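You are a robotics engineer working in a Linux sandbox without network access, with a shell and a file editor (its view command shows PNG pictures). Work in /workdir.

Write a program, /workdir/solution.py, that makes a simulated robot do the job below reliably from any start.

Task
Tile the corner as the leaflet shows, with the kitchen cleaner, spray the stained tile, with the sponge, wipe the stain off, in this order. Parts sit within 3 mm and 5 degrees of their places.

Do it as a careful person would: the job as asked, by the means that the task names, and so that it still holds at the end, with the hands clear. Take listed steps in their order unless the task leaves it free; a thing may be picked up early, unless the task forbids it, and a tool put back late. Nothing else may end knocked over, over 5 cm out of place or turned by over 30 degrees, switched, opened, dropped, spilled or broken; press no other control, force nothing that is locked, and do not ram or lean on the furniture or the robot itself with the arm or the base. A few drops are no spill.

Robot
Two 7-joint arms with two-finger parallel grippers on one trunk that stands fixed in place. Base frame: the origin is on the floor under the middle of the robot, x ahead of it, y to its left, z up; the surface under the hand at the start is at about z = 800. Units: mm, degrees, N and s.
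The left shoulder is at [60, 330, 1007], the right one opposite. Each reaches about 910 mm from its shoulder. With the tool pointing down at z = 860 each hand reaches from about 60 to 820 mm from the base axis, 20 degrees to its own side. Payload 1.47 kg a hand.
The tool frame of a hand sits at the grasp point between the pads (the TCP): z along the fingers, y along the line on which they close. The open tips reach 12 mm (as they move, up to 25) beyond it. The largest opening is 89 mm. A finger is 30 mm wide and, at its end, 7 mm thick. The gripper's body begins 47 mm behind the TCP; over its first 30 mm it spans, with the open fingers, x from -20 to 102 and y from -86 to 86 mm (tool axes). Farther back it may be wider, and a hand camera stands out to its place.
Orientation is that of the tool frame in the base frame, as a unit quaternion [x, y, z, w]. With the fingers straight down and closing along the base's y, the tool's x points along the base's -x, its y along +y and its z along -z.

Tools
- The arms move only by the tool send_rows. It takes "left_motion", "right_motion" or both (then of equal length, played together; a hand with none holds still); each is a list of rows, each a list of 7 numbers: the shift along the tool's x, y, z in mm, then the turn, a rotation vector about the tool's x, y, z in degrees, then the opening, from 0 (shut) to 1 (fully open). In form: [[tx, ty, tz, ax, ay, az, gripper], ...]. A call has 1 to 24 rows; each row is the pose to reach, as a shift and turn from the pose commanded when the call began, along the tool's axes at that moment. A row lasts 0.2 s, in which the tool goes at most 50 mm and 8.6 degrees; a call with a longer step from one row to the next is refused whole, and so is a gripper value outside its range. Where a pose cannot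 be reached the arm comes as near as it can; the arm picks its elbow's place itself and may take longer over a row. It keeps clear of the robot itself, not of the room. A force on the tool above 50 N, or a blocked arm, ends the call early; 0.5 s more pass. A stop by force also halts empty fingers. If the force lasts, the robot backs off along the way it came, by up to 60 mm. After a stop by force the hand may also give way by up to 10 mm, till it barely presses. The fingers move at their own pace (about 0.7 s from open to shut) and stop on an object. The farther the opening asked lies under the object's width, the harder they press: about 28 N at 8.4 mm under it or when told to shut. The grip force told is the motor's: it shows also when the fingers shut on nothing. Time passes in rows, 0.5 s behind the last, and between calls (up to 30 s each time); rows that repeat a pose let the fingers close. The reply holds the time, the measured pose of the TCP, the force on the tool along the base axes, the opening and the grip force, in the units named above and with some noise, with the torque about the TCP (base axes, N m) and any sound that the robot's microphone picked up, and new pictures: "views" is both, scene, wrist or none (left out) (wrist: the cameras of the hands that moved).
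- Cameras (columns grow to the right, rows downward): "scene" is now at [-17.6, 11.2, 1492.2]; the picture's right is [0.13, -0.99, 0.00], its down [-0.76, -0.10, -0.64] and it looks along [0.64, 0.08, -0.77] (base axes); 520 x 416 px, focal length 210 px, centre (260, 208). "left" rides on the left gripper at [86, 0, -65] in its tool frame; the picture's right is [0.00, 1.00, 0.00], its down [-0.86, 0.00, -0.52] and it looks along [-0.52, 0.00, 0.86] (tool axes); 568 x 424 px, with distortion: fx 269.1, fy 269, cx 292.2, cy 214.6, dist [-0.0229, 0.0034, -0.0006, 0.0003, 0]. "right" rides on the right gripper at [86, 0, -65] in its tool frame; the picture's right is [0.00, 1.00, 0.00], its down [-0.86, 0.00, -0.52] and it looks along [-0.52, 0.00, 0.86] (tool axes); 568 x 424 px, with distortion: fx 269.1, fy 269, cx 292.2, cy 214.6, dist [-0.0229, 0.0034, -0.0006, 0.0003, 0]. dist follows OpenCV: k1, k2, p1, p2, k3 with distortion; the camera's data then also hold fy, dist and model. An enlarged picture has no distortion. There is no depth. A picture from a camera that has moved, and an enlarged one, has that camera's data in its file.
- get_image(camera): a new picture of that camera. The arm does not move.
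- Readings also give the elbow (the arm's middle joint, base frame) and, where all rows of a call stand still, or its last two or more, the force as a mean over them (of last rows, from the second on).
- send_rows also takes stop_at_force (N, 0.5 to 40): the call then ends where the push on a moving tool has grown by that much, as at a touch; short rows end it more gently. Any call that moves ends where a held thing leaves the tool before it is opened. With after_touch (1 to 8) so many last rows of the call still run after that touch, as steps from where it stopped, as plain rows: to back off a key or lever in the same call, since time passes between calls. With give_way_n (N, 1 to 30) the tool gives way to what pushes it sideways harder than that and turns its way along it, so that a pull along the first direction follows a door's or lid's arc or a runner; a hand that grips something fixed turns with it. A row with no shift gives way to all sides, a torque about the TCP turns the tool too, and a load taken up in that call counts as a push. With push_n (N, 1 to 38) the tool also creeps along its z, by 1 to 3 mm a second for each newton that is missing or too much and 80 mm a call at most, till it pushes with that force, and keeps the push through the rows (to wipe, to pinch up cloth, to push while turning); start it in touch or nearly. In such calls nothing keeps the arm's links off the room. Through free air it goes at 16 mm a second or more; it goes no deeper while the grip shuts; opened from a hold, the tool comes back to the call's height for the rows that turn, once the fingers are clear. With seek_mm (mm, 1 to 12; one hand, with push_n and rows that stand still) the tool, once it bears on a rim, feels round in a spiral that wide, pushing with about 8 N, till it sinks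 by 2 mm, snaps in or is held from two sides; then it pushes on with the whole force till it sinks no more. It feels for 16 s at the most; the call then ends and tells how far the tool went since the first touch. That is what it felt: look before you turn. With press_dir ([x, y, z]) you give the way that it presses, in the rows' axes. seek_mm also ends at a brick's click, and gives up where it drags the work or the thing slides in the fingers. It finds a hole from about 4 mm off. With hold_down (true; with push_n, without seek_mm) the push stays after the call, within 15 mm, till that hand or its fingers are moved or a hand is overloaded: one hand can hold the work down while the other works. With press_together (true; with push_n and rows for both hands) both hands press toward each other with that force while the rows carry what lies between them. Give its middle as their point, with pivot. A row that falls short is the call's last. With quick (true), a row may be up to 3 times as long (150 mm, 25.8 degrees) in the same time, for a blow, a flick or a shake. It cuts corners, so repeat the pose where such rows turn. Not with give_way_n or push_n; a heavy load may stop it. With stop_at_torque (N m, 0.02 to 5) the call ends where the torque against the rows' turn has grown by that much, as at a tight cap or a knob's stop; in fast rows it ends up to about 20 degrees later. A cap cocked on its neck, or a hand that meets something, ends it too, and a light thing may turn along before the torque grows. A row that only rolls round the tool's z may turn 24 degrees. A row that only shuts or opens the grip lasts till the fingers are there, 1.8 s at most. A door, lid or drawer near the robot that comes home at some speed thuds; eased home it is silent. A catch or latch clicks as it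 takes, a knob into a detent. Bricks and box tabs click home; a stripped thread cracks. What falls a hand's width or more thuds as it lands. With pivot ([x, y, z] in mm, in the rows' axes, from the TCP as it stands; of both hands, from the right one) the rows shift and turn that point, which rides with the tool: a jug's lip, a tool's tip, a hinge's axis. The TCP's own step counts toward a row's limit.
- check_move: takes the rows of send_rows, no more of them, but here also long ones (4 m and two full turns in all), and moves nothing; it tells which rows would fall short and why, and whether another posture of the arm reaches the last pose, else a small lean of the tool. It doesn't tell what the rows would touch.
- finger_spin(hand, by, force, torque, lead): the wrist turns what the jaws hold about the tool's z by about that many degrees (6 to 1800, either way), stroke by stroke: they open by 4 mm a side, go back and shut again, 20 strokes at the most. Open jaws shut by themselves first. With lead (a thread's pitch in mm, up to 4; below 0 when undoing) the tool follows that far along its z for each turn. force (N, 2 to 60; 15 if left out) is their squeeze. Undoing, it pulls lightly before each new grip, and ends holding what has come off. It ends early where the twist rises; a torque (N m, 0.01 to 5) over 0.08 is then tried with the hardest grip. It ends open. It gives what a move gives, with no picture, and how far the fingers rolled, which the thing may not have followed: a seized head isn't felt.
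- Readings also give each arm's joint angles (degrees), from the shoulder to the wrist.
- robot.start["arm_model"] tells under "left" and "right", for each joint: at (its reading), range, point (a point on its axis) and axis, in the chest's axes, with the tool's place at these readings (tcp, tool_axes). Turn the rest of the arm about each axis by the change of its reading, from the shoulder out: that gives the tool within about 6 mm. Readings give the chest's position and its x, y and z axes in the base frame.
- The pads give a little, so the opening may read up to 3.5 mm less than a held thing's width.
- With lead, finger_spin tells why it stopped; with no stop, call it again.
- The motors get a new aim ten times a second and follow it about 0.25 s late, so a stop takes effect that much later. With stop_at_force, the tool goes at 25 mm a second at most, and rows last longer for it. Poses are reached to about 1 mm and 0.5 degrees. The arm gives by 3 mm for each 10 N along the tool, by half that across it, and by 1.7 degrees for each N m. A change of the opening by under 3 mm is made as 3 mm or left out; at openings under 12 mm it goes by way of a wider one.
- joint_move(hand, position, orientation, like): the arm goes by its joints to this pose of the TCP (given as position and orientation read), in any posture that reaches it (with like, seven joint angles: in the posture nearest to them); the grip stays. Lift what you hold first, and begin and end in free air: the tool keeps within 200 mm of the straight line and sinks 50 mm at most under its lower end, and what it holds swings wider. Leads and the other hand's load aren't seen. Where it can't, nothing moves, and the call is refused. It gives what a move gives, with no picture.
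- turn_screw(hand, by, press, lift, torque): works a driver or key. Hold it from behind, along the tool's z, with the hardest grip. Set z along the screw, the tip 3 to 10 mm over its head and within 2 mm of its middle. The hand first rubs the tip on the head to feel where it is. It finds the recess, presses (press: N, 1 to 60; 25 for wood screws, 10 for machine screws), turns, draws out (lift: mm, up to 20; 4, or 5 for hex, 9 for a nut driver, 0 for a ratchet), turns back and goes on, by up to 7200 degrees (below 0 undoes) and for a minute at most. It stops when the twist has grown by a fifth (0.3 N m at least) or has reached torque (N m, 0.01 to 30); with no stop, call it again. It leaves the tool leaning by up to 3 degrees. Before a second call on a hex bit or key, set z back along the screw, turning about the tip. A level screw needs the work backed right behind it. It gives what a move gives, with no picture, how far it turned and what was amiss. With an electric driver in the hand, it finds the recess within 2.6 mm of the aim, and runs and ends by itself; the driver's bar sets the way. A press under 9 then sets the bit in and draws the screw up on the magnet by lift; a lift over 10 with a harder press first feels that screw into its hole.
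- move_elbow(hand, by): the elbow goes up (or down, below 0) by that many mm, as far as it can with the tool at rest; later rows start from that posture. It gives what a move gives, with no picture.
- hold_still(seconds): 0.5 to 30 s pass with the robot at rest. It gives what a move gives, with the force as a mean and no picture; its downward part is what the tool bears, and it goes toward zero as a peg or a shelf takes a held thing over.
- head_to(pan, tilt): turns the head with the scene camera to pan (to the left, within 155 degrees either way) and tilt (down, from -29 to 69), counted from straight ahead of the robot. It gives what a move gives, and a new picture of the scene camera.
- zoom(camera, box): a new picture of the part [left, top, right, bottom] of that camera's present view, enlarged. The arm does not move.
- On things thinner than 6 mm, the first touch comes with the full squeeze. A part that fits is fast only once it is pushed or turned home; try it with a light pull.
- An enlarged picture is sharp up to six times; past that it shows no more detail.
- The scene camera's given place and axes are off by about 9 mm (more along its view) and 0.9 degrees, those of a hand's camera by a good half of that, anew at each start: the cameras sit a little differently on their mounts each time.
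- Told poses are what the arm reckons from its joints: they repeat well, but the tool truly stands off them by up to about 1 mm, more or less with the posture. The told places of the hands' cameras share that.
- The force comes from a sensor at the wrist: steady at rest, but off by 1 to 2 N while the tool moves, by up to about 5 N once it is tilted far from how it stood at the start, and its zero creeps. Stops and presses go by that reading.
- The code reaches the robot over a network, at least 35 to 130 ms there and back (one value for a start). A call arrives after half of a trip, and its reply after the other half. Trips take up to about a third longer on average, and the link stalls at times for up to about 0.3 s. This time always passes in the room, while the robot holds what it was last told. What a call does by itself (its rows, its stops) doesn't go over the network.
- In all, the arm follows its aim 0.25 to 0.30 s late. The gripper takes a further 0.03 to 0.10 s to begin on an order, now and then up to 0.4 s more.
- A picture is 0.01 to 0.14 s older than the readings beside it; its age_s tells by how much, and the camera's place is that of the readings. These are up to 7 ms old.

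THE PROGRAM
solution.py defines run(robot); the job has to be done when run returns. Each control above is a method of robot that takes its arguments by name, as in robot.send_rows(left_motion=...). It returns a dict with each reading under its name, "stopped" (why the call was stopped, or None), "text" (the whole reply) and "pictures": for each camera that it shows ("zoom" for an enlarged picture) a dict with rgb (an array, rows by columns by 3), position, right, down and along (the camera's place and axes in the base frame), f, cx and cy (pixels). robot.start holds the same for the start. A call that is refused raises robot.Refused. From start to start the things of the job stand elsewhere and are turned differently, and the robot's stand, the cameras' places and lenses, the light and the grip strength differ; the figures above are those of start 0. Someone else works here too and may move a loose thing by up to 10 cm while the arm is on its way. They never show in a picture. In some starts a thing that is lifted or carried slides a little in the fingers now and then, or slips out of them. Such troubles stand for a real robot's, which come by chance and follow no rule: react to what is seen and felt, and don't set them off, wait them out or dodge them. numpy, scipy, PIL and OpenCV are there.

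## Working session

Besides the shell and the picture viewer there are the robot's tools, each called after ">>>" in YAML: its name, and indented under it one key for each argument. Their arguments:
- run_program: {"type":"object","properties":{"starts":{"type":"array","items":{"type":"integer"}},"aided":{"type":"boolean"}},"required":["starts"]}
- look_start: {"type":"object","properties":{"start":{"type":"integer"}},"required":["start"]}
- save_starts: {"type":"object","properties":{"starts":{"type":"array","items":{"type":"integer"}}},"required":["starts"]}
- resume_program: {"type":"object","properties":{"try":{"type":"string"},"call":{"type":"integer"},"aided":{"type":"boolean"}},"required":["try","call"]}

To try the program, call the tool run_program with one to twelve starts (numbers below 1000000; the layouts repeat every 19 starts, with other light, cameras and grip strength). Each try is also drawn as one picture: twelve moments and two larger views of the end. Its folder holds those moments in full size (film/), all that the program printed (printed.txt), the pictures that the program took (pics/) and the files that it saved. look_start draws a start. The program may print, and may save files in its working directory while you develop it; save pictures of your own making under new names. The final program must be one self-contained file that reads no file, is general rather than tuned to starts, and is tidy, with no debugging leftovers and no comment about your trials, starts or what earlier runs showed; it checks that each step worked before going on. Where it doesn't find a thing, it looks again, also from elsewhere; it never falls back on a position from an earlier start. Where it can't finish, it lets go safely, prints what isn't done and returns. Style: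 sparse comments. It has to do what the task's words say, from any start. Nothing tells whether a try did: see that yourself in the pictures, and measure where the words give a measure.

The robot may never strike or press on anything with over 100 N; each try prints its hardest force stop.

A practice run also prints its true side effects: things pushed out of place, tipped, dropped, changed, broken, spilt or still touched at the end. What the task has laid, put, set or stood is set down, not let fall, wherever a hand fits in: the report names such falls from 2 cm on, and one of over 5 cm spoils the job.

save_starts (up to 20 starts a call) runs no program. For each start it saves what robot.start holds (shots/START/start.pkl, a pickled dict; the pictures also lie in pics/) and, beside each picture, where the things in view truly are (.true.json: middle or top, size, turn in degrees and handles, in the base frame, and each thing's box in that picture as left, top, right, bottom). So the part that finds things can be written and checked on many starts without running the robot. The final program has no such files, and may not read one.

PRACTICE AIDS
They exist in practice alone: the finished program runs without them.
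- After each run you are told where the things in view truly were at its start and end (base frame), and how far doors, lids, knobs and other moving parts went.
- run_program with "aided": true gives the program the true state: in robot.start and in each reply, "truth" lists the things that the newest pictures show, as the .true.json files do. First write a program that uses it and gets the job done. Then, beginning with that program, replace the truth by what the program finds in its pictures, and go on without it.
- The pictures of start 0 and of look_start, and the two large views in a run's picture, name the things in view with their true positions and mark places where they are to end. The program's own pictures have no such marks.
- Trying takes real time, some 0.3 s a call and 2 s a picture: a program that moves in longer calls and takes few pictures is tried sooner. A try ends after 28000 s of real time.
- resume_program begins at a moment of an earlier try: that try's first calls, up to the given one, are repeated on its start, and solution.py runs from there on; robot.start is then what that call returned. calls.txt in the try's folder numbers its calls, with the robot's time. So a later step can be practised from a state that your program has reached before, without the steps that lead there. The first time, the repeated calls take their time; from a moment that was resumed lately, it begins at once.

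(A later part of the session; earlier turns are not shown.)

```bash
cd /workdir && cat src/a_base.py src/b_arm.py
```

```text
from contextlib import suppress
from dataclasses import dataclass, replace
from itertools import product

import cv2
import numpy as np
from scipy import ndimage, optimize
from scipy.spatial.transform import Rotation

X, Y, Z = np.eye(3)


class Trouble(Exception):
    pass


class Slipped(Trouble):
    pass


class FellShort(Trouble):
    pass


def vec(*a):
    return np.array(a, float)


def unit(a):
    return a / np.linalg.norm(a, axis=-1, keepdims=True)


def wrap(a, period=360):
    return (a + period / 2) % period - period / 2


def rot(axis, deg):
    return turned(unit(vec(*axis)) * deg)


def turned(by):
    return Rotation.from_rotvec(by, degrees=True).as_matrix()


def turn_of(R):
    return Rotation.from_matrix(R).as_rotvec(degrees=True)


def azimuth(v):
    return np.degrees(np.arctan2(v[1], v[0]))


def level(heading):
    return rot(Z, heading) @ X


def leaning(toward, deg):
    return rot(np.cross(Z, toward), deg)


def tool(heading, pitch=90):
    """Tool axes with the fingers pitched down from that heading and the camera on top."""
    return rot(Z, heading) @ rot(Y, pitch) @ vec((0, 0, 1), (0, -1, 0), (1, 0, 0))


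def heading_of(R):
    return azimuth(R[:, 1]) + 90


def tip(opening):
    """How far the fingertips stand beyond the TCP."""
    return np.sqrt(55 ** 2 - (opening / 2 - 9) ** 2) - 30.2


class Arm:
    """One arm with its camera. Poses are in its work frame: the base's at first, later the panel's."""

    def __init__(self, robot, side):
        self.robot, self.side = robot, side
        self.sign = 1 if side == 'left' else -1
        self.origin, self.axes = np.zeros(3), np.eye(3)
        self.mount, self.neutral = np.zeros(6), np.zeros(3)
        self.read(robot.start)
        self.opening, self.pressing, self.held = self.width, False, None
        self.resync()
        chest = vec(*robot.start['chest axes']).T
        self.shoulder = chest @ robot.start['arm_model'][side]['point'][0] + robot.start['chest position']
        # The last joint tells which way round the wrist is wound.
        wound = -self.sign * (robot.start[side + '_joint angles'][6] - 20)
        self.wound = -wound + wrap(heading_of(self.R) + wound)

    def local(self, p):
        return (vec(*p) - self.origin) @ self.axes

    def rebase(self, origin, yaw):
        turn = rot(Z, yaw)
        self.aim, self.aim_R, self.wound = (self.aim - origin) @ turn, turn.T @ self.aim_R, self.wound - yaw
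        self.origin, self.axes = self.origin + self.axes @ origin, self.axes @ turn
        self.read(self.reply)

    def read(self, reply):
        self.reply = reply
        self.p = self.local(reply[self.side + '_position'])
        self.R = self.axes.T @ Rotation.from_quat(reply[self.side + '_orientation']).as_matrix()
        self.width = reply[self.side + '_width']
        return reply

    def resync(self):
        self.aim, self.aim_R = self.p.copy(), self.R.copy()

    def short(self):
        return np.linalg.norm(self.p - self.aim) > 6 or np.linalg.norm(turn_of(self.R.T @ self.aim_R)) > 4

    def bearing(self, p):
        return azimuth(p - self.local(self.shoulder))

    def spare(self, p, R):
        """How many mm of reach the arm has left at this pose."""
        hand = R[:, 2]
        flange = p - 150 * hand - self.local(self.shoulder)
        wrist = flange - 97 * hand - 76 * unit(flange - hand * (flange @ hand))
        return 649 - np.linalg.norm(wrist)

    def rows(self, way, step, turn):
        """Short steps through these poses, turning the way that keeps the wrist within its range."""
        rows, p, R = [], self.aim, self.aim_R
        h0 = self.wound + wrap(heading_of(R) - self.wound)
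        for goal, G in way:
            near = h0 if np.linalg.norm(turn_of(R.T @ G)) < 30 else -50 * self.sign
            h1 = near + wrap(heading_of(G) - near)
            lean = rot(Z, -h0) @ R
            rest = turn_of(lean.T @ rot(Z, -h1) @ G)
            n = np.ceil(max(np.linalg.norm(goal - p) / step, (abs(h1 - h0) + np.linalg.norm(rest)) / turn, 1))
            for t in np.arange(1, n + 1) / n:
                h = h0 + (h1 - h0) * t
                rows.append((p + (goal - p) * t, rot(Z, h) @ lean @ turned(rest * t), h))
            p, R, h0 = goal, G, h1
        return rows

    def follow(self, way, opening=None, step=40, turn=8, loose=False, again=True, **options):
        """Moves through these poses; True if the touch asked for ended the move."""
        if opening is not None:
            self.opening = opening
        rows = self.rows(way, step, turn)
        for i in range(0, len(rows), 24):
            part = rows[i:i + 24]
            motion = [[*(self.aim_R.T @ (p - self.aim)).tolist(), *turn_of(self.aim_R.T @ R).tolist(),
                       min(float(self.opening) / 89, 1.0)] for p, R, _ in part]
            stopped = self.read(self.robot.send_rows(**{self.side + '_motion': motion}, views='none', **options))['stopped']
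            self.aim, self.aim_R, self.wound = part[-1]
            loaded, self.pressing = self.pressing or 'push_n' in options, 'push_n' in options
            if self.short() and not (stopped or loaded or loose):
                self.read(self.robot.hold_still(seconds=1))
            short = self.short() and not loose
            if stopped or short or loaded:
                self.resync()
            lost = stopped and 'left the tool' in stopped
            if self.held and (lost and self.side + ' hand' in stopped or self.width < 3):
                self.held = None
                raise Slipped(f'the {self.side} hand lost what it held')
            if lost:
                return self.follow(way[-1:] if i else way, None, step, turn, **options)
            if stopped and 'as much as was asked' in stopped:
                return True
            if stopped:
                raise Trouble(f'the {self.side} arm was {stopped}')
            if short and not loaded:
                if not again:
                    raise FellShort(f'the {self.side} arm could not reach its goal')
                return self.follow([row[:2] for row in rows[i + len(part) - 1:]], None, step, turn, again=False, **options)
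        return False

    def go(self, p, R=None, opening=None, **options):
        return self.follow([(vec(*p), self.aim_R if R is None else R)], opening, **options)

    def shift(self, by, **options):
        return self.go(self.aim + by, **options)

    def within(self, p, R):
        """This place, or the nearest one toward the shoulder that the arm reaches."""
        inward = unit((self.local(self.shoulder) - p) * (1, 1, 0))
        return next((q for q in (p + inward * d for d in range(0, 400, 10)) if self.spare(q, R) > 15), p)

    def rise(self, height):
        if self.aim[2] < height - 30:
            self.follow([(self.within(vec(*self.aim[:2], z), self.aim_R), self.aim_R)
                         for z in sorted({min(self.aim[2] + 100, height), height})])

    def unwind(self, height=300, slack=35):
        """Brings the elbow back on top, with the hand high up, if it has wandered."""
        if abs(self.reply[self.side + '_joint angles'][2]) >= slack:
            with suppress(FellShort):
                self.rise(height)
            self.swing(self.within(vec(*self.aim[:2], max(self.aim[2], height)), self.aim_R), self.aim_R)

    def hop(self, p, R, opening=None, height=165):
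        """Up, across and down to a pose; by way of another posture if a joint comes to its end."""
        over = self.within(vec(*p[:2], height), R) if p[2] < height else p
        try:
            self.rise(height)
            self.go(over, R, opening)
        except FellShort:
            self.unwind(height + 130, 0)
            self.swing(self.within(vec(*over[:2], height + 130), R), R)
            self.go(over, R, opening)
        if p[2] < height:
            self.go(p, step=30)

    def swing(self, p, R, roll=0):
        """Goes through free air by the joints, to arrive with the elbow on top and the forearm rolled about so far."""
        bearing, heading = self.bearing(p - R[:, 2] * 250), wrap(heading_of(R) + 50 * self.sign) - 50 * self.sign
        like = [-self.sign * (bearing + azimuth(self.axes[:, 0])), -20, 0, 110, roll, 70, self.sign * (heading - bearing) - roll]
        pose = {'position': (self.origin + self.axes @ p).tolist(), 'orientation': Rotation.from_matrix(self.axes @ R).as_quat().tolist()}
        for _ in range(2):
            try:
                stopped = self.read(self.robot.joint_move(hand=self.side, like=vec(*like).tolist(), **pose))['stopped']
            except self.robot.Refused:
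                self.go(p, R)
                continue
            self.resync()
            self.wound = heading
            if stopped:
                raise Trouble(f'the {self.side} arm was {stopped}')
            return

    def park(self):
        spot = self.local((300, 450 * self.sign, 1200))
        if np.linalg.norm(self.p - spot) > 20:
            self.hop(spot, tool(-90 * self.sign), 89, spot[2] - 60)
            self.unwind(spot[2], 50)

    def clear(self):
        if self.held:
            with suppress(Slipped):
                self.set_down(*self.held)
        self.park()

    def grip(self, opening):
        self.held, closing = None, opening < self.width
        self.go(self.aim, opening=opening, loose=True)
        if closing and self.width > 3 and self.reply[self.side + '_finger_force'] > 3:
            self.held = self.aim, self.aim_R
        return self.width

    def set_down(self, p, R, room=8, height=190):
        """Carries what it holds over the walls to this pose and lets it go there."""
        self.hop(p + Z * 20, R, height=max(height, p[2] + 100))
        self.touch(p - Z * 3, force=4, step=2)
        self.let_go(room)

    def let_go(self, room=30):
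        self.grip(min(self.width + room, 89))
        self.shift(-self.aim_R[:, 2] * 50, step=15)

    def withdraw(self):
        """Puts what it holds back where it took it, and draws the hand back."""
        if self.held:
            with suppress(Slipped):
                self.set_down(*self.held, height=self.held[0][2] + 180)
        self.shift(-self.aim_R[:, 2] * 30, step=15, loose=True)

    def touch(self, goal, R=None, force=3.5, step=1, **options):
        """Goes toward a pose till it touches something."""
        step = max(step, np.linalg.norm(goal - self.aim) / 23.9)
        return self.go(goal, R, step=step, stop_at_force=force, **options)

    def feel(self, way, expected, beyond=3, **options):
        """Touches something about `expected` mm along that way; a stop well short of it is tried again."""
        start = self.aim
        for _ in range(3):
            touched = self.touch(start + way * (expected + beyond), **options)
            if not touched or (self.p - start) @ way > expected - 1.5:
                break
        return touched

    def probe(self, point, R, above=9, beyond=4, wary=False):
        """The height at which the lowest corner of the shut fingers meets something about this point, or None."""
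        corner = R @ vec(*(-np.sign(R[2, :2].round(2)) * (15, 7)), tip(0))
        if self.go(point - corner + Z * above, R, 0, step=20, **({'stop_at_force': 10} if wary else {})):
            self.shift(Z * 20)
            return None
        if not self.feel(-Z, above, beyond):
            return None
        height = self.p[2] + corner[2] - 0.4
        self.shift(Z * above, step=10)
        return height

    def drag(self, p, by, R):
        """Presses down on a thing with the shut fingers at about this pose and slides it."""
        self.go(p + Z * 18, R, 0, step=25)
        if self.touch(p - Z * 8, step=2):
            way = [(self.aim, R)] * 4 + [(self.aim + by, R)] * 4
            # A tile that snaps down into its place can stop the arm by the jolt.
            with suppress(Trouble):
                self.follow(way, step=np.linalg.norm(by) / 15.5, push_n=6, press_dir=(R.T @ -Z).tolist())
        self.shift(Z * 40, step=8)

    def look(self):
        return View(self, self.robot.get_image(camera=self.side)['pictures'][self.side])

    def look_from(self, p, R, opening=89, height=165):
        """Takes a picture from this pose, or from as near to it as the arm reaches."""
        self.hop(self.within(p, R), R, opening, height)
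        return self.look()


def gaze(target, R, distance, up=0):
    """The pose from which a hand's camera has this target in the middle of its picture, or so many degrees above it."""
    return target - R @ (vec(86, 0, -65) + rot(Y, up) @ vec(-0.52, 0, 0.86) * distance), R
```

```bash
cd /workdir && cat src/n_skirting.py src/z_run.py src/dbg.py ex_all.py ex_fall.py
```

```text
RACK, LENGTH, HEIGHT, THICK, SEATED_TOP = vec(-66, -302, 81), 113, 105, 9, 90.5
STAINED = 50


@dataclass
class Slot:
    """A slot at the foot of a wall. Its tile is fed, leaning `out`, into the end that lies toward `along`."""
    foot: np.ndarray
    out: np.ndarray
    along: np.ndarray
    filled: bool = False

    @property
    def edge(self):
        return self.foot + self.out * THICK + Z * (SEATED_TOP - RIB)

    def upright(self, arm):
        """The steepest hand that reaches the slot."""
        hands = [tool(azimuth(self.out) - 90, pitch) for pitch in (90, 75, 60, 50)]
        return next((R for R in hands if arm.spare(self.foot + Z * 140, R) > 15), hands[-1])

    def hemmed(self, slots):
        return any(slot.filled and np.allclose(slot.foot, self.foot + self.along * PITCH) for slot in slots)


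def sight_skirting(arm, near):
    """The middle of the top edge of the foremost tile in the rack, its yaw, and whether it is stained."""
    arm.unwind()
    for offset in ((0, 0, 0), (-40, 20, 20), (50, -20, 0), (0, 70, 30), (0, -70, 30)):
        p = near + offset
        for _ in range(3):
            view = arm.look_from(p + vec(-50, 0, 64), tool(180))
            found = spot_standing(view, vec(*p[:2], RACK[2]), (110, 80))
            if found is None:
                break
            middle, R = found
            old, p = p, vec(*(middle - R[:, 2] * THICK / 2)[:2], RACK[2])
            if np.linalg.norm(p - old) < 15:
                return p, azimuth(-R[:, 2]), stain(view, middle, R) > STAINED
    raise Trouble('no skirting tile was found in the rack')


def pick_skirting(arm, top, R):
    """Takes a tile by its upper edge; returns where the middle of its lower edge is in the tool's axes, or None."""
    p = top - Z * (12 - 8 * abs(R[2, 0])) - R[:, 2] * tip(THICK)
    arm.hop(p + Z * 25, R, 25, height=p[2] + 50)
    if arm.touch(p, force=6, step=4) or abs(arm.grip(0) - THICK) > 3.5:
        arm.grip(25)
        arm.shift(Z * 40)
        return None
    return R.T @ (top - Z * HEIGHT - arm.p)


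def stand_skirting(arm, slot, upright, hold, hemmed):
    """Lowers the tile's edge along the wall, dips one corner into the slot, feeds it to the slot's end and lets it slide home."""
    def pose(along, out, up, roll=0):
        M = leaning(n, 7) @ leaning(u, roll)
        corner = slot.foot + u * (LENGTH / 2 + along) + n * out + Z * up
        return corner - M @ (u * LENGTH / 2 - n * THICK / 2 + upright @ hold), M @ upright

    u, n = slot.along, slot.out
    room, roll = (0, 1.5) if hemmed else (1.5, 2.5)
    high = WALL_TOP + 18 - (upright @ hold)[2]
    arm.shift(Z * 30, step=12)
    arm.follow([(vec(*arm.aim[:2], high), arm.aim_R), (vec(*(slot.foot + n * 68 - upright @ hold)[:2], high), upright)], step=25, turn=6)
    for nudge, press in ((0, 1.5), (1.5, 2.5), (0, 3.5), (-1.5, 3.5), (3, 3.5)):
        # A touch on the floor tiles tells how far the tile hangs out of the fingers.
        arm.go(slot.foot + n * 38 + Z * (TILE - RIB + 14) - upright @ hold, upright, step=25, turn=6)
        if not arm.feel(-Z, 14, 4):
            raise Slipped('the skirting tile is not in the hand')
        hold = upright.T @ vec(*(upright @ hold)[:2], TILE + 0.4 - arm.p[2])
        arm.follow([(arm.aim + Z * 12, upright), pose(nudge + room, 12, 14), pose(nudge + room, 4, 13)], step=10, turn=3)
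        arm.resync()
        arm.follow([pose(nudge + room, -press, 12), pose(nudge - 2.5, -press, 7)], step=2)
        if not arm.touch(*pose(nudge - 2.5, -press, -2.5), force=4) or arm.p[2] < pose(0, 0, -1.2)[0][2]:
            arm.follow([pose(nudge - 2.5, -0.3, -3), pose(nudge - 2.5, -0.3, -7.5, roll), pose(nudge + 2.5, -0.3, -7.5, roll)], step=1, turn=0.7)
            arm.grip(14)
            arm.shift(Z * 40, step=10)
            return
        arm.follow([pose(nudge, 0, 18), pose(nudge, 15, 20)], step=4)
    raise Trouble('a skirting tile would not go into its slot')


def right_skirting(arm, slot):
    """Brings the shut fingers close to the tile's glaze, so that it tips back if it leans out."""
    n = slot.out
    R = leaning(n, 25) @ slot.upright(arm)
    front = slot.edge + n * 9 - Z * 12 - R[:, 2] * tip(0)
    arm.follow([(front + n * 20 + Z * 45, R), (front + n * 20, R)], 0, step=20)
    arm.touch(front, step=2)
    arm.go(front + n * 4, step=1)
    arm.go(front + n * 15 + Z * 60, step=15)


def seat_skirting(arm, slot):
    """Feels whether the tile is down, and drags it off a divider that it rests on; False if the slot is empty."""
    R, u, edge = leaning(slot.out, 25) @ slot.upright(arm), slot.along, slot.edge + slot.out * 6
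    for attempt in range(6):
        height = arm.probe(edge, R, 22, 8)
        if height is None:
            return False
        if height < SEATED_TOP + 2.5:
            right_skirting(arm, slot)
            return True
        ahead, behind = (arm.probe(edge + way * 30, R, 25, 8) or 0 for way in (u, -u))
        downhill = u * np.sign(behind - ahead + rot(Z, 120 * attempt)[1, 0])
        arm.drag(arm.aim + (u - downhill) * 30 - Z * 20, downhill * 30, R)
    raise Trouble('a skirting tile would not sink into its slot')


def find_work(right, left):
    right.park()
    find_panel(left)
    left.park()
    find_panel(right, (left.origin, azimuth(left.axes[:, 0])))


def tile_floors(right, left):
    empty, rests = list(CELLS), []
    while empty:
        arm, other = (right, left) if empty[0].hand == 'right' else (left, right)
        other.park()
        empty.remove(tile_floor(arm, empty, rests))


def run(robot):
    right, left = Arm(robot, 'right'), Arm(robot, 'left')
    steps = [('finding the panel', lambda: find_work(right, left)), ('tiling the floor', lambda: tile_floors(right, left)),
             ('setting the skirting', lambda: tile_walls(right)), ('spraying and wiping the stain', lambda: clean_tile(right, left))]
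    try:
        while steps:
            steps[0][1]()
            steps.pop(0)
    except (Trouble, robot.Refused) as trouble:
        print(f'Not done: {", ".join(name for name, _ in steps)} ({trouble}).')
    for arm in (left, right):
        try:
            arm.clear()
        except (Trouble, robot.Refused) as trouble:
            print(f'The {arm.side} hand could not be cleared ({trouble}).')
import pickle as _pk, time as _tm
np.set_printoptions(precision=1,suppress=True,linewidth=190)
LOG=[]; TRUTH=[[]]
_out=open('dbg.txt','w'); _print=print
def print(*a,**k): _print(*a,**k,file=_out,flush=True)
def _look(self):
    rep=self.robot.get_image(camera=self.side); TRUTH[0]=rep.get('truth') or []
    LOG.append(dict(side=self.side,pic=rep['pictures'][self.side],p=self.p,R=self.R,width=self.width,origin=self.origin,axes=self.axes,mount=self.mount,neutral=self.neutral,truth=rep.get('truth'),tag=TAG[-1],clock=self.reply['clock']))
    return View(self,rep['pictures'][self.side])
Arm.look=_look
TAG=['']
def _fmt(r):
    if isinstance(r,(tuple,list)): return '('+' '.join(_fmt(x) for x in r)+')'
    if isinstance(r,np.ndarray): return str(r) if r.ndim==1 else 'R'
    if isinstance(r,(float,np.floating)): return f'{r:.2f}'
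    return str(r) if isinstance(r,(int,bool,str,np.bool_,type(None))) else type(r).__name__
def _trace(name,owner=None,show=None):
    f=getattr(owner,name) if owner else globals().get(name)
    if f is None: return
    def g(*a,**k):
        TAG.append(name)
        try: r=f(*a,**k)
        except Exception as e:
            A=a[0]; print(' '*len(TAG)+name,'RAISED',repr(e),*([A.p,'q',np.round(A.reply[A.side+'_joint angles']).astype(int).tolist(),A.reply['clock']] if isinstance(A,Arm) else [])); raise
        finally: TAG.pop()
        print(' '*len(TAG)+name,show(r,*a,**k) if show else _fmt(r)); return r
    setattr(owner,name,g) if owner else globals().__setitem__(name,g)
def tr(A,name,near):
    ts=[t for t in A.robot.get_image(camera=A.side).get('truth') or [] if name in t['name']]
    if ts:
        t=min(ts,key=lambda t:np.linalg.norm(A.local(t['centre'])-near)); return f"TRUE {A.local(t['centre'])-near} {t.get('yaw')} {t.get('tilt')} {t.get('foot_top_z')}"
def qs(A): return 'q'+str(np.round(A.reply[A.side+'_joint angles']).astype(int).tolist()).replace(' ','')+f" t{A.reply['clock']}"
_feel=Arm.feel
def _f(self,way,expected,*a,**k):
    s=self.aim; TAG.append('feel')
    try: r=_feel(self,way,expected,*a,**k)
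    finally: TAG.pop()
    if TAG[-1]!='probe': print(' '*len(TAG)+f' feel {bool(r)} {(self.p-s)@way-expected:.1f}',end='')
    return r
Arm.feel=_f
_trace('probe',Arm,lambda r,A,p,*a,**k:f'{_fmt(r)} for {p}')
_trace('register',None,lambda r,A,*a:f'{r} {A.side} {A.origin} {azimuth(A.axes[:,0]):.2f} {A.mount} {qs(A)}')
_trace('spot_panel'); _trace('loose_tiles'); _trace('pick_tile',None,lambda r,A,*a:f'{A.p} w {A.width} {qs(A)}')
_trace('lay_tile',None,lambda r,A,*a:qs(A)); _trace('seat_tile'); _trace('tile_floor',None,lambda r,A,*a:f'{r.middle} ======')
for _n in 'spot_standing stain spot_sponge spot_cleaner seat_skirting sight_skirting'.split(): _trace(_n)
_trace('pick_skirting',None,lambda r,A,*a:f'{_fmt(r)} w {A.width} {qs(A)}'); _trace('stand_skirting',None,lambda r,A,s,*a:f'{s.foot} {qs(A)}')
_touch=Arm.touch
def _to(self,goal,*a,**k):
    r=_touch(self,goal,*a,**k)
    if TAG[-1] in ('stand_skirting','pick_tile','pick_skirting') and (r or TAG[-1]=='stand_skirting'): print(' '*len(TAG)+f' touch {bool(r)} {self.p-goal} F{self.force}')
    return r
Arm.touch=_to
def prep(robot):
    if 'arm_model' not in robot.start:
        s=_pk.load(open('/workdir/shots/10/start.pkl','rb'))
        for k in ('arm_model','chest axes','chest position'): robot.start[k]=s[k]
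VERB=[0]
_follow=Arm.follow
def _fo(self,way,*a,**k):
    r=_follow(self,way,*a,**k)
    if VERB[0]: print('      .',r,self.p,'F',self.force,'w',self.width,'M',self.reply[self.side+'_moment'])
    return r
Arm.follow=_fo
def revive(robot,side,folder,wound=None):
    """An arm in the frame that it had in that run."""
    prep(robot); A=Arm(robot,side)
    e=[e for e in _pk.load(open(f'/workdir/runs/{folder}/log.pkl','rb')) if e['side']==side and e['origin'].any()][-1]
    A.rebase(e['origin'],azimuth(e['axes'][:,0])); A.mount=e['mount']; A.neutral=e['neutral']
    return A
for _n in 'take_cleaner set_cleaner squeeze scrub wipe_stain'.split(): _trace(_n,None,lambda r,A,*a:f'{_fmt(r)} {A.p} w {A.width} {A.reply[A.side+"_finger_force"]} F {A.force} {qs(A)}')
_trace('sight_cleaner',None,lambda r,A,*a:f'{_fmt(r)} {qs(A)}'); _trace('sight_sponge')
_trace('spot_held',None,lambda r,v,f,B:r and f'{(r[0]+B@rot(Y,r[1])@TRIGGER-f-B@TRIGGER)@B} {r[1]:.1f}')
_trace('carry_cleaner',None,lambda r,A,g,s,t:f'angle {g.angle:.0f} {s.yaw:.0f}->{t[1]:.0f} ---')
_read=Arm.read; QLOG=[]
def _rd(self,reply):
    r=_read(self,reply); self.force=vec(*reply[self.side+'_ft_force'])@self.axes; QLOG.append((reply['clock'],self.side,reply[self.side+'_joint angles'],TAG[-1] if TAG else '')); return r
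Arm.read=_rd

_grip=Arm.grip
def _gr(self,o):
    if o==14: print('     release F',self.force,'M',self.reply['right_moment'],self.p-self.aim)
    return _grip(self,o)
Arm.grip=_gr
_jm=Arm.swing
def _sw(self,*a):
    t=self.reply['clock']; n=len(QLOG); _jm(self,*a)
    print('      swing',self.side,len(QLOG)-n,round(self.reply['clock']-t,1),qs(self))
Arm.swing=_sw

def _ss(r,A,size,near,*a):
    T=[t for t in TRUTH[0] if ('white' if size==WHITE else 'grey') in t['name']]
    ref=(A.p if near is None else near) if r is None else r[0]
    t=min(T,key=lambda t:np.linalg.norm(A.local(t['centre'])-ref),default=None)
    ts=t and f"TRUE {A.local(t['centre'])} y{t['yaw']} t{t['tilt']}"
    if r is None: return f'None near {near} {ts}'
    F=r[1]; return f"{r[0]-F[:,2]*5} y{azimuth(F[:,0]):.0f} r{np.degrees(np.arctan2(F[2,1],F[2,2])):.0f} p{np.degrees(np.arcsin(F[2,0])):.0f} {ts} #{len(LOG)}"
_trace('sight_stray',None,_ss); _trace('stray_holds',None,lambda r,*a:len(r))
_trace('push_stray',None,lambda r,A,*a:f'{A.p} {qs(A)}'); _trace('put_back',None,lambda r,A,*a:f'{_fmt(r)} {qs(A)}'); _trace('slide_tile',None,lambda r,A,P,by:f'{A.p} by {by}'); _trace('recover_tile',None,lambda r,*a,**k:f'{r[0] and r[0].middle} {r[1] is not None}')
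_run=run
for _n in 'tile_walls clean_tile find_work tile_floors spray_stain'.split(): _trace(_n,None,lambda r,A,*a,_n=_n:('TILED ' if _n=='tile_walls' else '')+qs(A))
def run(robot):
  try: _run(robot)
  except Exception as e:
    import traceback; print(traceback.format_exc()); _print('FAILED',repr(e))
  finally:
    _pk.dump(LOG,open('log.pkl','wb')); _pk.dump(QLOG,open('q.pkl','wb'))
_rng=np.random.default_rng()
def carry_and_drop(arm,slot,upright,hold,t):
    """t in 0..1 over the rise, 1..2 across, 2..3 down"""
    n=slot.out; high = WALL_TOP + 18 - (upright @ hold)[2]
    arm.shift(Z * 30, step=12)
    a=(vec(*arm.aim[:2], high), arm.aim_R); b=(vec(*(slot.foot + n * 68 - upright @ hold)[:2], high), upright)
    c=(slot.foot + n * 38 + Z * (TILE - RIB + 14) - upright @ hold, upright)
    k=[len(arm.rows(w,25,6)) for w in ([a],[a,b],[a,b,c])]
    rows=arm.rows([a,b,c],25,6); i=int(np.interp(t,[0,1,2,3],[0,*k]))
    rows=rows[:i+3]; 
    if len(rows)>24: arm.follow([r[:2] for r in rows[:8]],step=50,turn=8.5); rows=rows[8:]; i-=8
    motion=[[*(arm.aim_R.T @ (p - arm.aim)).tolist(), *turn_of(arm.aim_R.T @ R).tolist(), 0.0 if j<i else 0.2] for j,(p,R,_) in enumerate(rows)]
    arm.read(arm.robot.send_rows(right_motion=motion,views='none')); arm.resync(); arm.held=None; arm.opening=18; arm.wound=rows[-1][2]
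    print('   DROP',f'{t:.2f}',arm.p,f'{heading_of(arm.R):.0f}',slot.foot)
def truths(arm,T):
    return [(t['name'][:4],arm.local(t['centre']),t.get('yaw'),t.get('tilt')) for t in T if t['name'] in('skirting tile','stained tile')]
def run(robot):
  try:
    A=revive(robot,'right',FOLDER); slots=[*(Slot(vec(BACK, i * PITCH, RIB), -X, Y * (i or 1)) for i in (0, 1, -1)), Slot(vec(0, SIDE, RIB), Y, -X)]
    for i,(k,t) in enumerate([(1,_rng.uniform(1.7,2.2)),(int(_rng.choice([2,3])),_rng.uniform(1.7,2.3)),(0,_rng.uniform(0.7,1.15))]):
        slot=slots[k]; upright=slot.upright(A); top=vec(-65+48*i,-302,81)
        hold=pick_skirting(A,top,rot(Z, 180 - azimuth(slot.out)) @ upright)
        if hold is None: print('no pick'); continue
        carry_and_drop(A,slot,upright,hold,t)
        near=vec(A.p[0]-20,A.p[1],20); A.rise(240); TAG.append(f'fall{i}')
        for h in (90,180,0,-90): A.look_from(*gaze(near,tool(h),330,8),height=220)
        TAG.pop()
    A.look_from(*gaze(vec(-30,-120,0),tool(180,80),420),height=260)
    for t in truths(A,TRUTH[0]): _print(*t)
  except Exception as e:
    import traceback; _print(traceback.format_exc())
  finally: _pk.dump(LOG,open('log.pkl','wb'))
```

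```bash
cd /workdir && cat src/c_eye.py src/d_panel.py src/e_faces.py
```

```text
class View:
    """A picture from a hand's camera. Colours are log brightness, red over blue, and green over both."""

    def __init__(self, arm, picture):
        self.arm, self.picture = arm, picture
        self.p, self.R = arm.p, arm.R
        self.told = arm.local(picture['position'])
        self.told_axes = arm.axes.T @ vec(picture['right'], picture['down'], picture['along']).T
        r, g, b = np.log(cv2.GaussianBlur(picture['rgb'].astype('f4'), (0, 0), 0.7) + 6).transpose(2, 0, 1)
        self.colours = np.dstack([(r + g + b) / 3, r - b, g - (r + b) / 2])
        self.free = np.zeros(r.shape, 'u1')
        self.free[3:-3, 3:-3] = 1
        w, z = arm.width / 2, tip(arm.width)
        outline = [(w - 3, z + 3), (w + 12, z + 3), (w + 24, z - 45), (w + 45, z - 62), (w - 22, z - 70), (w - 4, z - 48)]
        for side in (1, -1):
            finger = vec(*[(x, side * y, z) for x in (-17, 17) for y, z in outline])
            uv = self.project(self.p + finger @ self.R.T).clip(-3000, 3000)
            cv2.fillPoly(self.free, [uv[:6].astype('i4')], 0)
            cv2.fillPoly(self.free, [uv[6:].astype('i4')], 0)
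            for i in range(6):
                cv2.fillConvexPoly(self.free, uv[[i, (i + 1) % 6, (i + 1) % 6 + 6, i + 6]].astype('i4'), 0)

    @property
    def eye(self):
        return self.told + self.R @ self.arm.mount[:3]

    def project(self, points):
        pic = self.picture
        q = (points - self.eye) @ (self.R @ turned(self.arm.mount[3:]) @ self.R.T @ self.told_axes)
        x, y = (np.clip(q[..., i] / np.maximum(q[..., 2], 0.1), -3, 3) for i in (0, 1))
        k1, k2, p1, p2, k3 = pic.get('dist', np.zeros(5))
        r = np.minimum(x * x + y * y, 2.5)
        u = x * k + 2 * p1 * x * y + p2 * (r + 2 * x * x)
        v = y * k + 2 * p2 * x * y + p1 * (r + 2 * y * y)
        return np.stack([pic['f'] * u + pic['cx'], pic.get('fy', pic['f']) * v + pic['cy']], -1) - 0.5

    def pixels(self, uv):
        """Colours at a table of picture positions; NaN where the fingers or the border are in the way."""
        uv = uv.astype('f4')
        colours = cv2.remap(self.colours, uv, None, cv2.INTER_LINEAR)
        colours[cv2.remap(self.free, uv, None, cv2.INTER_NEAREST) == 0] = np.nan
        return colours

    def sample(self, points):
        return self.pixels(self.project(points))

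    def profiles(self, points, along, outward, offsets):
        """Colours across lines through these points, with the points' pixels and the lines' normals."""
        uv = self.project(points)
        t = unit(self.project(points + along) - uv + 1e-9)
        n = t[:, ::-1] * (1, -1)
        n *= np.sign(((self.project(points + outward) - uv) * n).sum(1))[:, None]
        across = uv[:, None] + offsets[..., None] * n[:, None]
        return np.mean([self.pixels(across + k * t[:, None]) for k in (-3, -1.5, 0, 1.5, 3)], 0), uv, n

    def scale(self, points):
        return self.picture['f'] / np.maximum((points - self.eye) @ self.told_axes[:, 2], 1)


def grid(centre, yaw, half, step):
    """Level points round a centre; the first index runs along that yaw."""
    a, b = (np.arange(-(h // step), h // step + 1) * step for h in half)
    return centre + a[:, None, None] * level(yaw) + b[:, None] * level(yaw + 90)


def peaks(score, offsets):
    """Where each row is highest, between its samples, and how high."""
    score = np.nan_to_num(score, nan=-9)
    rows, k = np.arange(len(score)), score.argmax(1).clip(1, score.shape[1] - 2)
    a, b, c = (score[rows, k + i] for i in (-1, 0, 1))
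    at = offsets[rows, k] + np.clip((a - c) / (2 * (a - 2 * b + c) - 1e-9), -1, 1) * (offsets[:, 1] - offsets[:, 0])
    return at, np.where((b >= a) & (b >= c) & (np.minimum(a, c) > -9), b, 0)


def softened(misses, scale):
    """Misses weighted so that stray ones count little in a fit."""
    return np.sign(misses) * scale * np.sqrt(np.log1p((misses / scale) ** 2))


def blocked(points, eye, boxes):
    """Which points lie behind one of these upright boxes, each given as its low and high corner."""
    ray = (eye - points)[:, None, None] + 1e-9
    t = (boxes - points[:, None, None]) / ray
    enter, leave = t.min(2).max(-1), t.max(2).min(-1)
    return ((enter < leave) & (leave > 0) & (enter < 1)).any(1)


# The panel's frame: origin in the middle of its floor, x toward the back wall.
PITCH, RIB, BACK, SIDE, WALL_TOP = 116, 5, 69.2, -185, 101
WALLS = vec([(BACK - 2, SIDE - 14, -20), (BACK + 14, 188, WALL_TOP + 2)], [(-72, SIDE - 14, -20), (BACK, SIDE + 2, WALL_TOP + 2)])
IN_THE_WAY = vec([(BACK - 2, SIDE, -40), (BACK + 90, 190, WALL_TOP + 2)], [(-75, -362, -40), (BACK + 90, SIDE + 2, WALL_TOP + 2)],
                 [(-BACK, SIDE, -40), (BACK, -SIDE, -5)], [(-80, -170, -40), (0, 170, -19)])
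RIBS = PITCH * vec(*[[(-.5, y, 0), (.5, y, 0)] for y in (-1, -.5, .5, 1, 1.5)],
                   *[[(x, -.5, 0), (x, .5, 0)] for x in (-1 / 6, 1 / 6)], [(-.5, -1.5, 0), (-.5, 1.5, 0)]) + Z * RIB / 3


def on_panel(p):
    return abs(p[0]) < BACK and abs(p[1]) < -SIDE


def hand_clear(p, R, opening, boxes=IN_THE_WAY):
    """Whether the hand, coming along its fingers to this pose, keeps out of these boxes."""
    w, z = opening / 2, tip(opening)
    fingers = [(x, s * y, h) for x in (-16, 16) for s in (1, -1) for y, h in ((w, z), (w + 8, z), (w + 24, z - 45))]
    body = [(x, s * (w + 45 if x < 30 else 45), -45) for x in (-20, 20, 60, 102) for s in (-1, -0.5, 0, 0.5, 1)]
    return not blocked(p + vec(*fingers, *body) @ R.T, p - R[:, 2] * 2000, boxes).any()


def rib_points(spacing):
    points, along = [], []
    for a, b in RIBS:
        length = np.linalg.norm(b - a)
        for s in np.arange(6, length - 5, spacing):
            points.append(a + (b - a) * s / length)
            along.append(unit(b - a))
    return vec(*points), vec(*along)


def spot_panel(view, centre, half):
    """Searches the view for the pattern of the dark ribs: how well it matches, its middle and its yaw."""
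    points, along = rib_points(4)
    best = -1, None, None
    for yaw, height in product(range(-15, 16, 3), (-10, 0, 10)):
        table = grid(centre + Z * height, yaw, half, 2)
        light, score = view.sample(table)[..., 0], 0
        for i in (0, 1):
            lines = np.nan_to_num(np.minimum(np.roll(light, 3, i), np.roll(light, -3, i)) - light, nan=0.02).clip(0, 0.15)
            pattern = np.zeros((61, 177), 'f4')
            pattern[tuple(np.round(points[along[:, i] == 0, :2] / 2 + (30, 88)).astype(int).T)] = 1
            score = score + cv2.filter2D(cv2.GaussianBlur(lines, (0, 0), 1), -1, pattern / pattern.sum() - 1 / pattern.size)
        at = np.unravel_index(score.argmax(), score.shape)
        if score[at] > best[0]:
            best = score[at], table[at], yaw
    return best


def fit_panel(arm, views, origin, yaw, reaches, give=0.05):
    """Fits the panel's pose and the error of the camera's mount to the ribs; also tells the share of them found."""
    points, along = rib_points(7)
    across = np.cross(Z, along)
    state, floor = np.r_[origin, yaw, arm.mount], origin[2]
    for reach in reaches:
        origin, turn, seen = state[:3], rot(Z, state[3]), []
        for view in views:
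            placed = origin + points @ turn.T
            scale = view.scale(placed)
            offsets = np.linspace(-1, 1, 41) * np.maximum(reach * scale, 2)[:, None]
            line = placed, along @ turn.T, across @ turn.T
            _, uv, n = view.profiles(*line, offsets)
            half = sum(abs(((view.project(placed + d) - uv) * n).sum(1)) for d in (across @ turn.T, Z * RIB / 2))[:, None]
            light = np.exp([view.profiles(*line, offsets + d)[0][..., 0] for d in (-half - 1, -half + 1, half - 1, half + 1)])
            at, height = peaks((light[0] - light[1] - light[2] + light[3]) / np.fmax.reduce(light, (0, 2))[:, None], offsets)
            ok = (height > 0.12) & ~blocked(points, (view.eye - origin) @ turn, WALLS)
            seen.append((view, points[ok], (uv + at[:, None] * n)[ok], n[ok] / scale[ok, None]))

        def edges(s):
            arm.mount = s[4:]
            return np.concatenate([((view.project(s[:3] + p @ rot(Z, s[3]).T) - uv) * n).sum(1) for view, p, uv, n in seen])

        def misfit(s):
            return np.r_[softened(edges(s), max(reach / 8, 0.4)), (s[2] - floor) / give, s[4:] / (3, 3, 4, 0.4, 0.4, 0.4)]

        state = optimize.least_squares(misfit, state).x
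    return state[:3], state[3], (abs(edges(state)) < 0.7).sum() / len(views) / len(points)


def register(arm, origin, yaw):
    """Looks at the empty panel from several sides, touches its floor and makes it the arm's work frame, if it is there."""
    def view_from(heading, pitch, distance, side):
        target = origin + level(yaw + 90) * side * arm.sign
        return arm.look_from(*gaze(target, tool(yaw - heading * arm.sign, pitch), distance), height=origin[2] + 130)

    arm.mount = np.zeros(6)
    views = [view_from(180, 90, 300, 40)]
    origin, yaw, share = fit_panel(arm, views, *spot_panel(views[0], origin, (120, 240))[1:], (12, 6, 3), give=30)
    for reach in (25, 4):
        floor = share > 0.6 and arm.probe(origin + level(yaw + 90) * 87 * arm.sign, arm.aim_R, reach, reach)
        if not floor:
            return False
        origin = vec(*origin[:2], floor)
    origin, yaw, _ = fit_panel(arm, views, origin, yaw, (12, 6, 3))
    for stance in ((180, 75, 240, 130), (165, 75, 240, -70), (90, 90, 240, -10), (90, 65, 240, 80), (20, 60, 240, 110)):
        views.append(view_from(*stance))
        origin, yaw, _ = fit_panel(arm, views, origin, yaw, (14, 9, 5, 3))
    origin, yaw, share = fit_panel(arm, views, origin, yaw, (2, 1.5))
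    if share < 0.5 or np.linalg.norm(arm.mount[:3]) > 40:
        arm.mount = np.zeros(6)
        return False
    arm.neutral = np.nanmedian(views[0].sample(grid(origin, yaw, (50, 160), 4)), (0, 1))
    arm.rebase(origin, yaw)
    return True


def find_panel(arm, first=None):
    if first and register(arm, *first):
        return
    for x, y in ((400, 100), (400, -80), (400, 220), (520, 60), (300, 60)):
        view = arm.look_from(vec(x, y, 1150), tool(-170 * arm.sign, 85), height=1150)
        score, origin, yaw = spot_panel(view, vec(x + 50, y, 835), (300, 450))
        if score > 0.05 and register(arm, vec(*origin[:2], 835), yaw):
            return
    raise Trouble('the corner panel was not found')


WEIGHTS = vec(1, 1.6, 1.6).astype('f4')


def rectangles(view, size, centre, half, yaws, wanted, step=1.5):
    """Level rectangles of this size with four clear edges and the wanted colour, best first, as (score, middle, yaw)."""
    def mean(image, a, b):
        return cv2.blur(image, (int(b / step) // 2 * 2 + 1, int(a / step) // 2 * 2 + 1))

    found, gap = [], 2
    for yaw in yaws:
        c, s = abs(level(yaw)[:2])
        table = grid(centre, yaw, (c * half[0] + s * half[1] + size[0] / 2 + 9, s * half[0] + c * half[1] + size[1] / 2 + 9), step)
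        colours = view.sample(table)
        seen = np.isfinite(colours[..., :1]).astype('f4')
        colours = np.nan_to_num(colours)
        edges = []
        for i in (0, 1):
            both = np.roll(seen, gap, i) * np.roll(seen, -gap, i)
            jump = (np.roll(colours, gap, i) - np.roll(colours, -gap, i)) * both * WEIGHTS
            piece, rest = ((0, size[1] * 0.7), (0, 0)) if i == 0 else ((size[0] * 0.2, 0), (size[0] * 0.75, 0))
            share = mean(mean(both, *piece), *rest)
            strength = mean(np.linalg.norm(mean(jump, *piece), axis=2), *rest) / np.maximum(share, 0.5)
            strength = np.maximum(strength, 0.15 * (share < 0.3))
            edges += [np.roll(strength, round(k * size[i] / 2 / step), i) for k in (-1, 1)]
        inner = size[0] - 8, size[1] - 6
        share = mean(seen, *inner)[..., None]
        inside = mean(colours, *inner) / np.maximum(share, 0.1)
        spread = mean(colours[..., 1:] ** 2, *inner) / np.maximum(share, 0.1) - inside[..., 1:] ** 2
        score = np.sqrt(np.tanh(np.array(edges) / 0.6).prod(0)) ** 0.5 * np.exp(-spread.sum(2) / 0.02)
        score *= (share[..., 0] > 0.85) & wanted(inside - view.arm.neutral) & (abs(table - centre)[..., :2] <= half).all(2)
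        for at in zip(*np.nonzero((score > 0.15) & (score == ndimage.maximum_filter(score, 9)))):
            found.append((score[at], table[at], yaw))
    best = []
    for item in sorted(found, key=lambda item: -item[0]):
        if all((abs((item[1] - p) @ rot(Z, yaw))[:2] > vec(*size) * 0.6 + 5).any() for _, p, yaw in best):
            best.append(item)
    return best


def fit_face(views, size, middle, R, give, sides=4):
    """Fits a rectangle's pose to its edges; `give` is how freely it may shift along its normal and turn about its axes.

    Returns the pose and the share of each edge that was found where the pose has it."""
    points, outward, number = [], [], []
    for i, (d, length, width) in enumerate([(X, *size), (-X, *size), (Y, *size[::-1]), (-Y, *size[::-1])][:sides]):
        for s in np.linspace(-1, 1, 14 if width > 60 else 8) * (width / 2 - 5):
            points.append(d * length / 2 + np.cross(Z, d) * s)
            outward.append(d)
            number.append(i)
    points, outward, number = vec(*points), vec(*outward), np.array(number)
    state = np.zeros(6)
    for reach in (5, 3, 2):
        turn, seen, visible = R @ turned(state[3:]), [], []
        placed = middle + R @ state[:3] + points @ turn.T
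        for view in views:
            scale = view.scale(placed)
            offsets = np.linspace(-1, 1, 33) * (reach * scale + 1)[:, None]
            (first, uv, n), (inner, *_), (outer, *_) = (
                view.profiles(placed, np.cross(Z, outward) @ turn.T, outward @ turn.T, offsets + d) for d in (-2.5, -0.9, 0.9))
            passed = np.fmax.accumulate(np.linalg.norm((first - first[:, :1]) * WEIGHTS, axis=2), 1)
            at, height = peaks(np.linalg.norm((outer - inner) * WEIGHTS, axis=2) * np.exp(-(passed / 0.25) ** 2), offsets)
            clear = np.isfinite(outer[:, 16, 0]) & ~blocked(placed, view.eye, WALLS)
            ok = clear & (height > 0.05)
            seen.append((view, points[ok], (uv + at[:, None] * n)[ok], n[ok] / scale[ok, None], number[ok]))
            visible.append(number[clear])

        def misfit(s):
            edges = [((view.project(middle + R @ s[:3] + p @ (R @ turned(s[3:])).T) - uv) * n).sum(1) for view, p, uv, n, _ in seen]
            return np.concatenate([*edges, s / (30, 30, *give)])

        fit = optimize.least_squares(misfit, state, loss='cauchy', f_scale=max(reach / 5, 0.4))
        state = fit.x
    good = np.concatenate([item[4] for item in seen])[abs(fit.fun[:-6]) < 0.8]
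    share = np.bincount(good, minlength=sides) / np.maximum(np.bincount(np.concatenate(visible), minlength=sides), 4)
    return middle + R @ state[:3], R @ turned(state[3:]), share


def glazed(colour):
    return (abs(colour[..., 1]) < 0.22) & (abs(colour[..., 2]) < 0.15)


def tilted_faces(view, size, centre, half, wanted):
    """Rectangles of this size and colour in any lie that the view shows whole, as (middle, axes), the clearest first."""
    faces = []
    for scale, narrow in product((0.94, 1.03), (1, 0.8, 0.62, 0.45)):
        seeming = size[0] * scale, size[1] * scale * narrow
        for score, p, yaw in rectangles(view, seeming, centre, half, range(0, 180, 6), wanted, 2)[:6]:
            ray, across = view.eye - p, level(yaw + 90)
            facing = np.arctan2(ray @ across, ray[2])
            for roll in np.degrees(facing + vec(1, -1) * np.arccos(narrow * np.cos(facing))) if score > 0.33 else ():
                p, R, share = fit_face([view], size, view.eye - ray / scale, leaning(across, roll) @ rot(Z, yaw), (10, 10, 10, 30))
                if share.min() > 0.35 and share.mean() > 0.76 and abs(p[2] - centre[2]) < 40 and R[2, 2] > 0.3:
                    faces.append((share.mean(), p, R))
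    faces.sort(key=lambda face: -face[0])
    return [(p, R) for i, (_, p, R) in enumerate(faces) if all(np.linalg.norm(p - face[1]) > 8 for face in faces[:i])]
```

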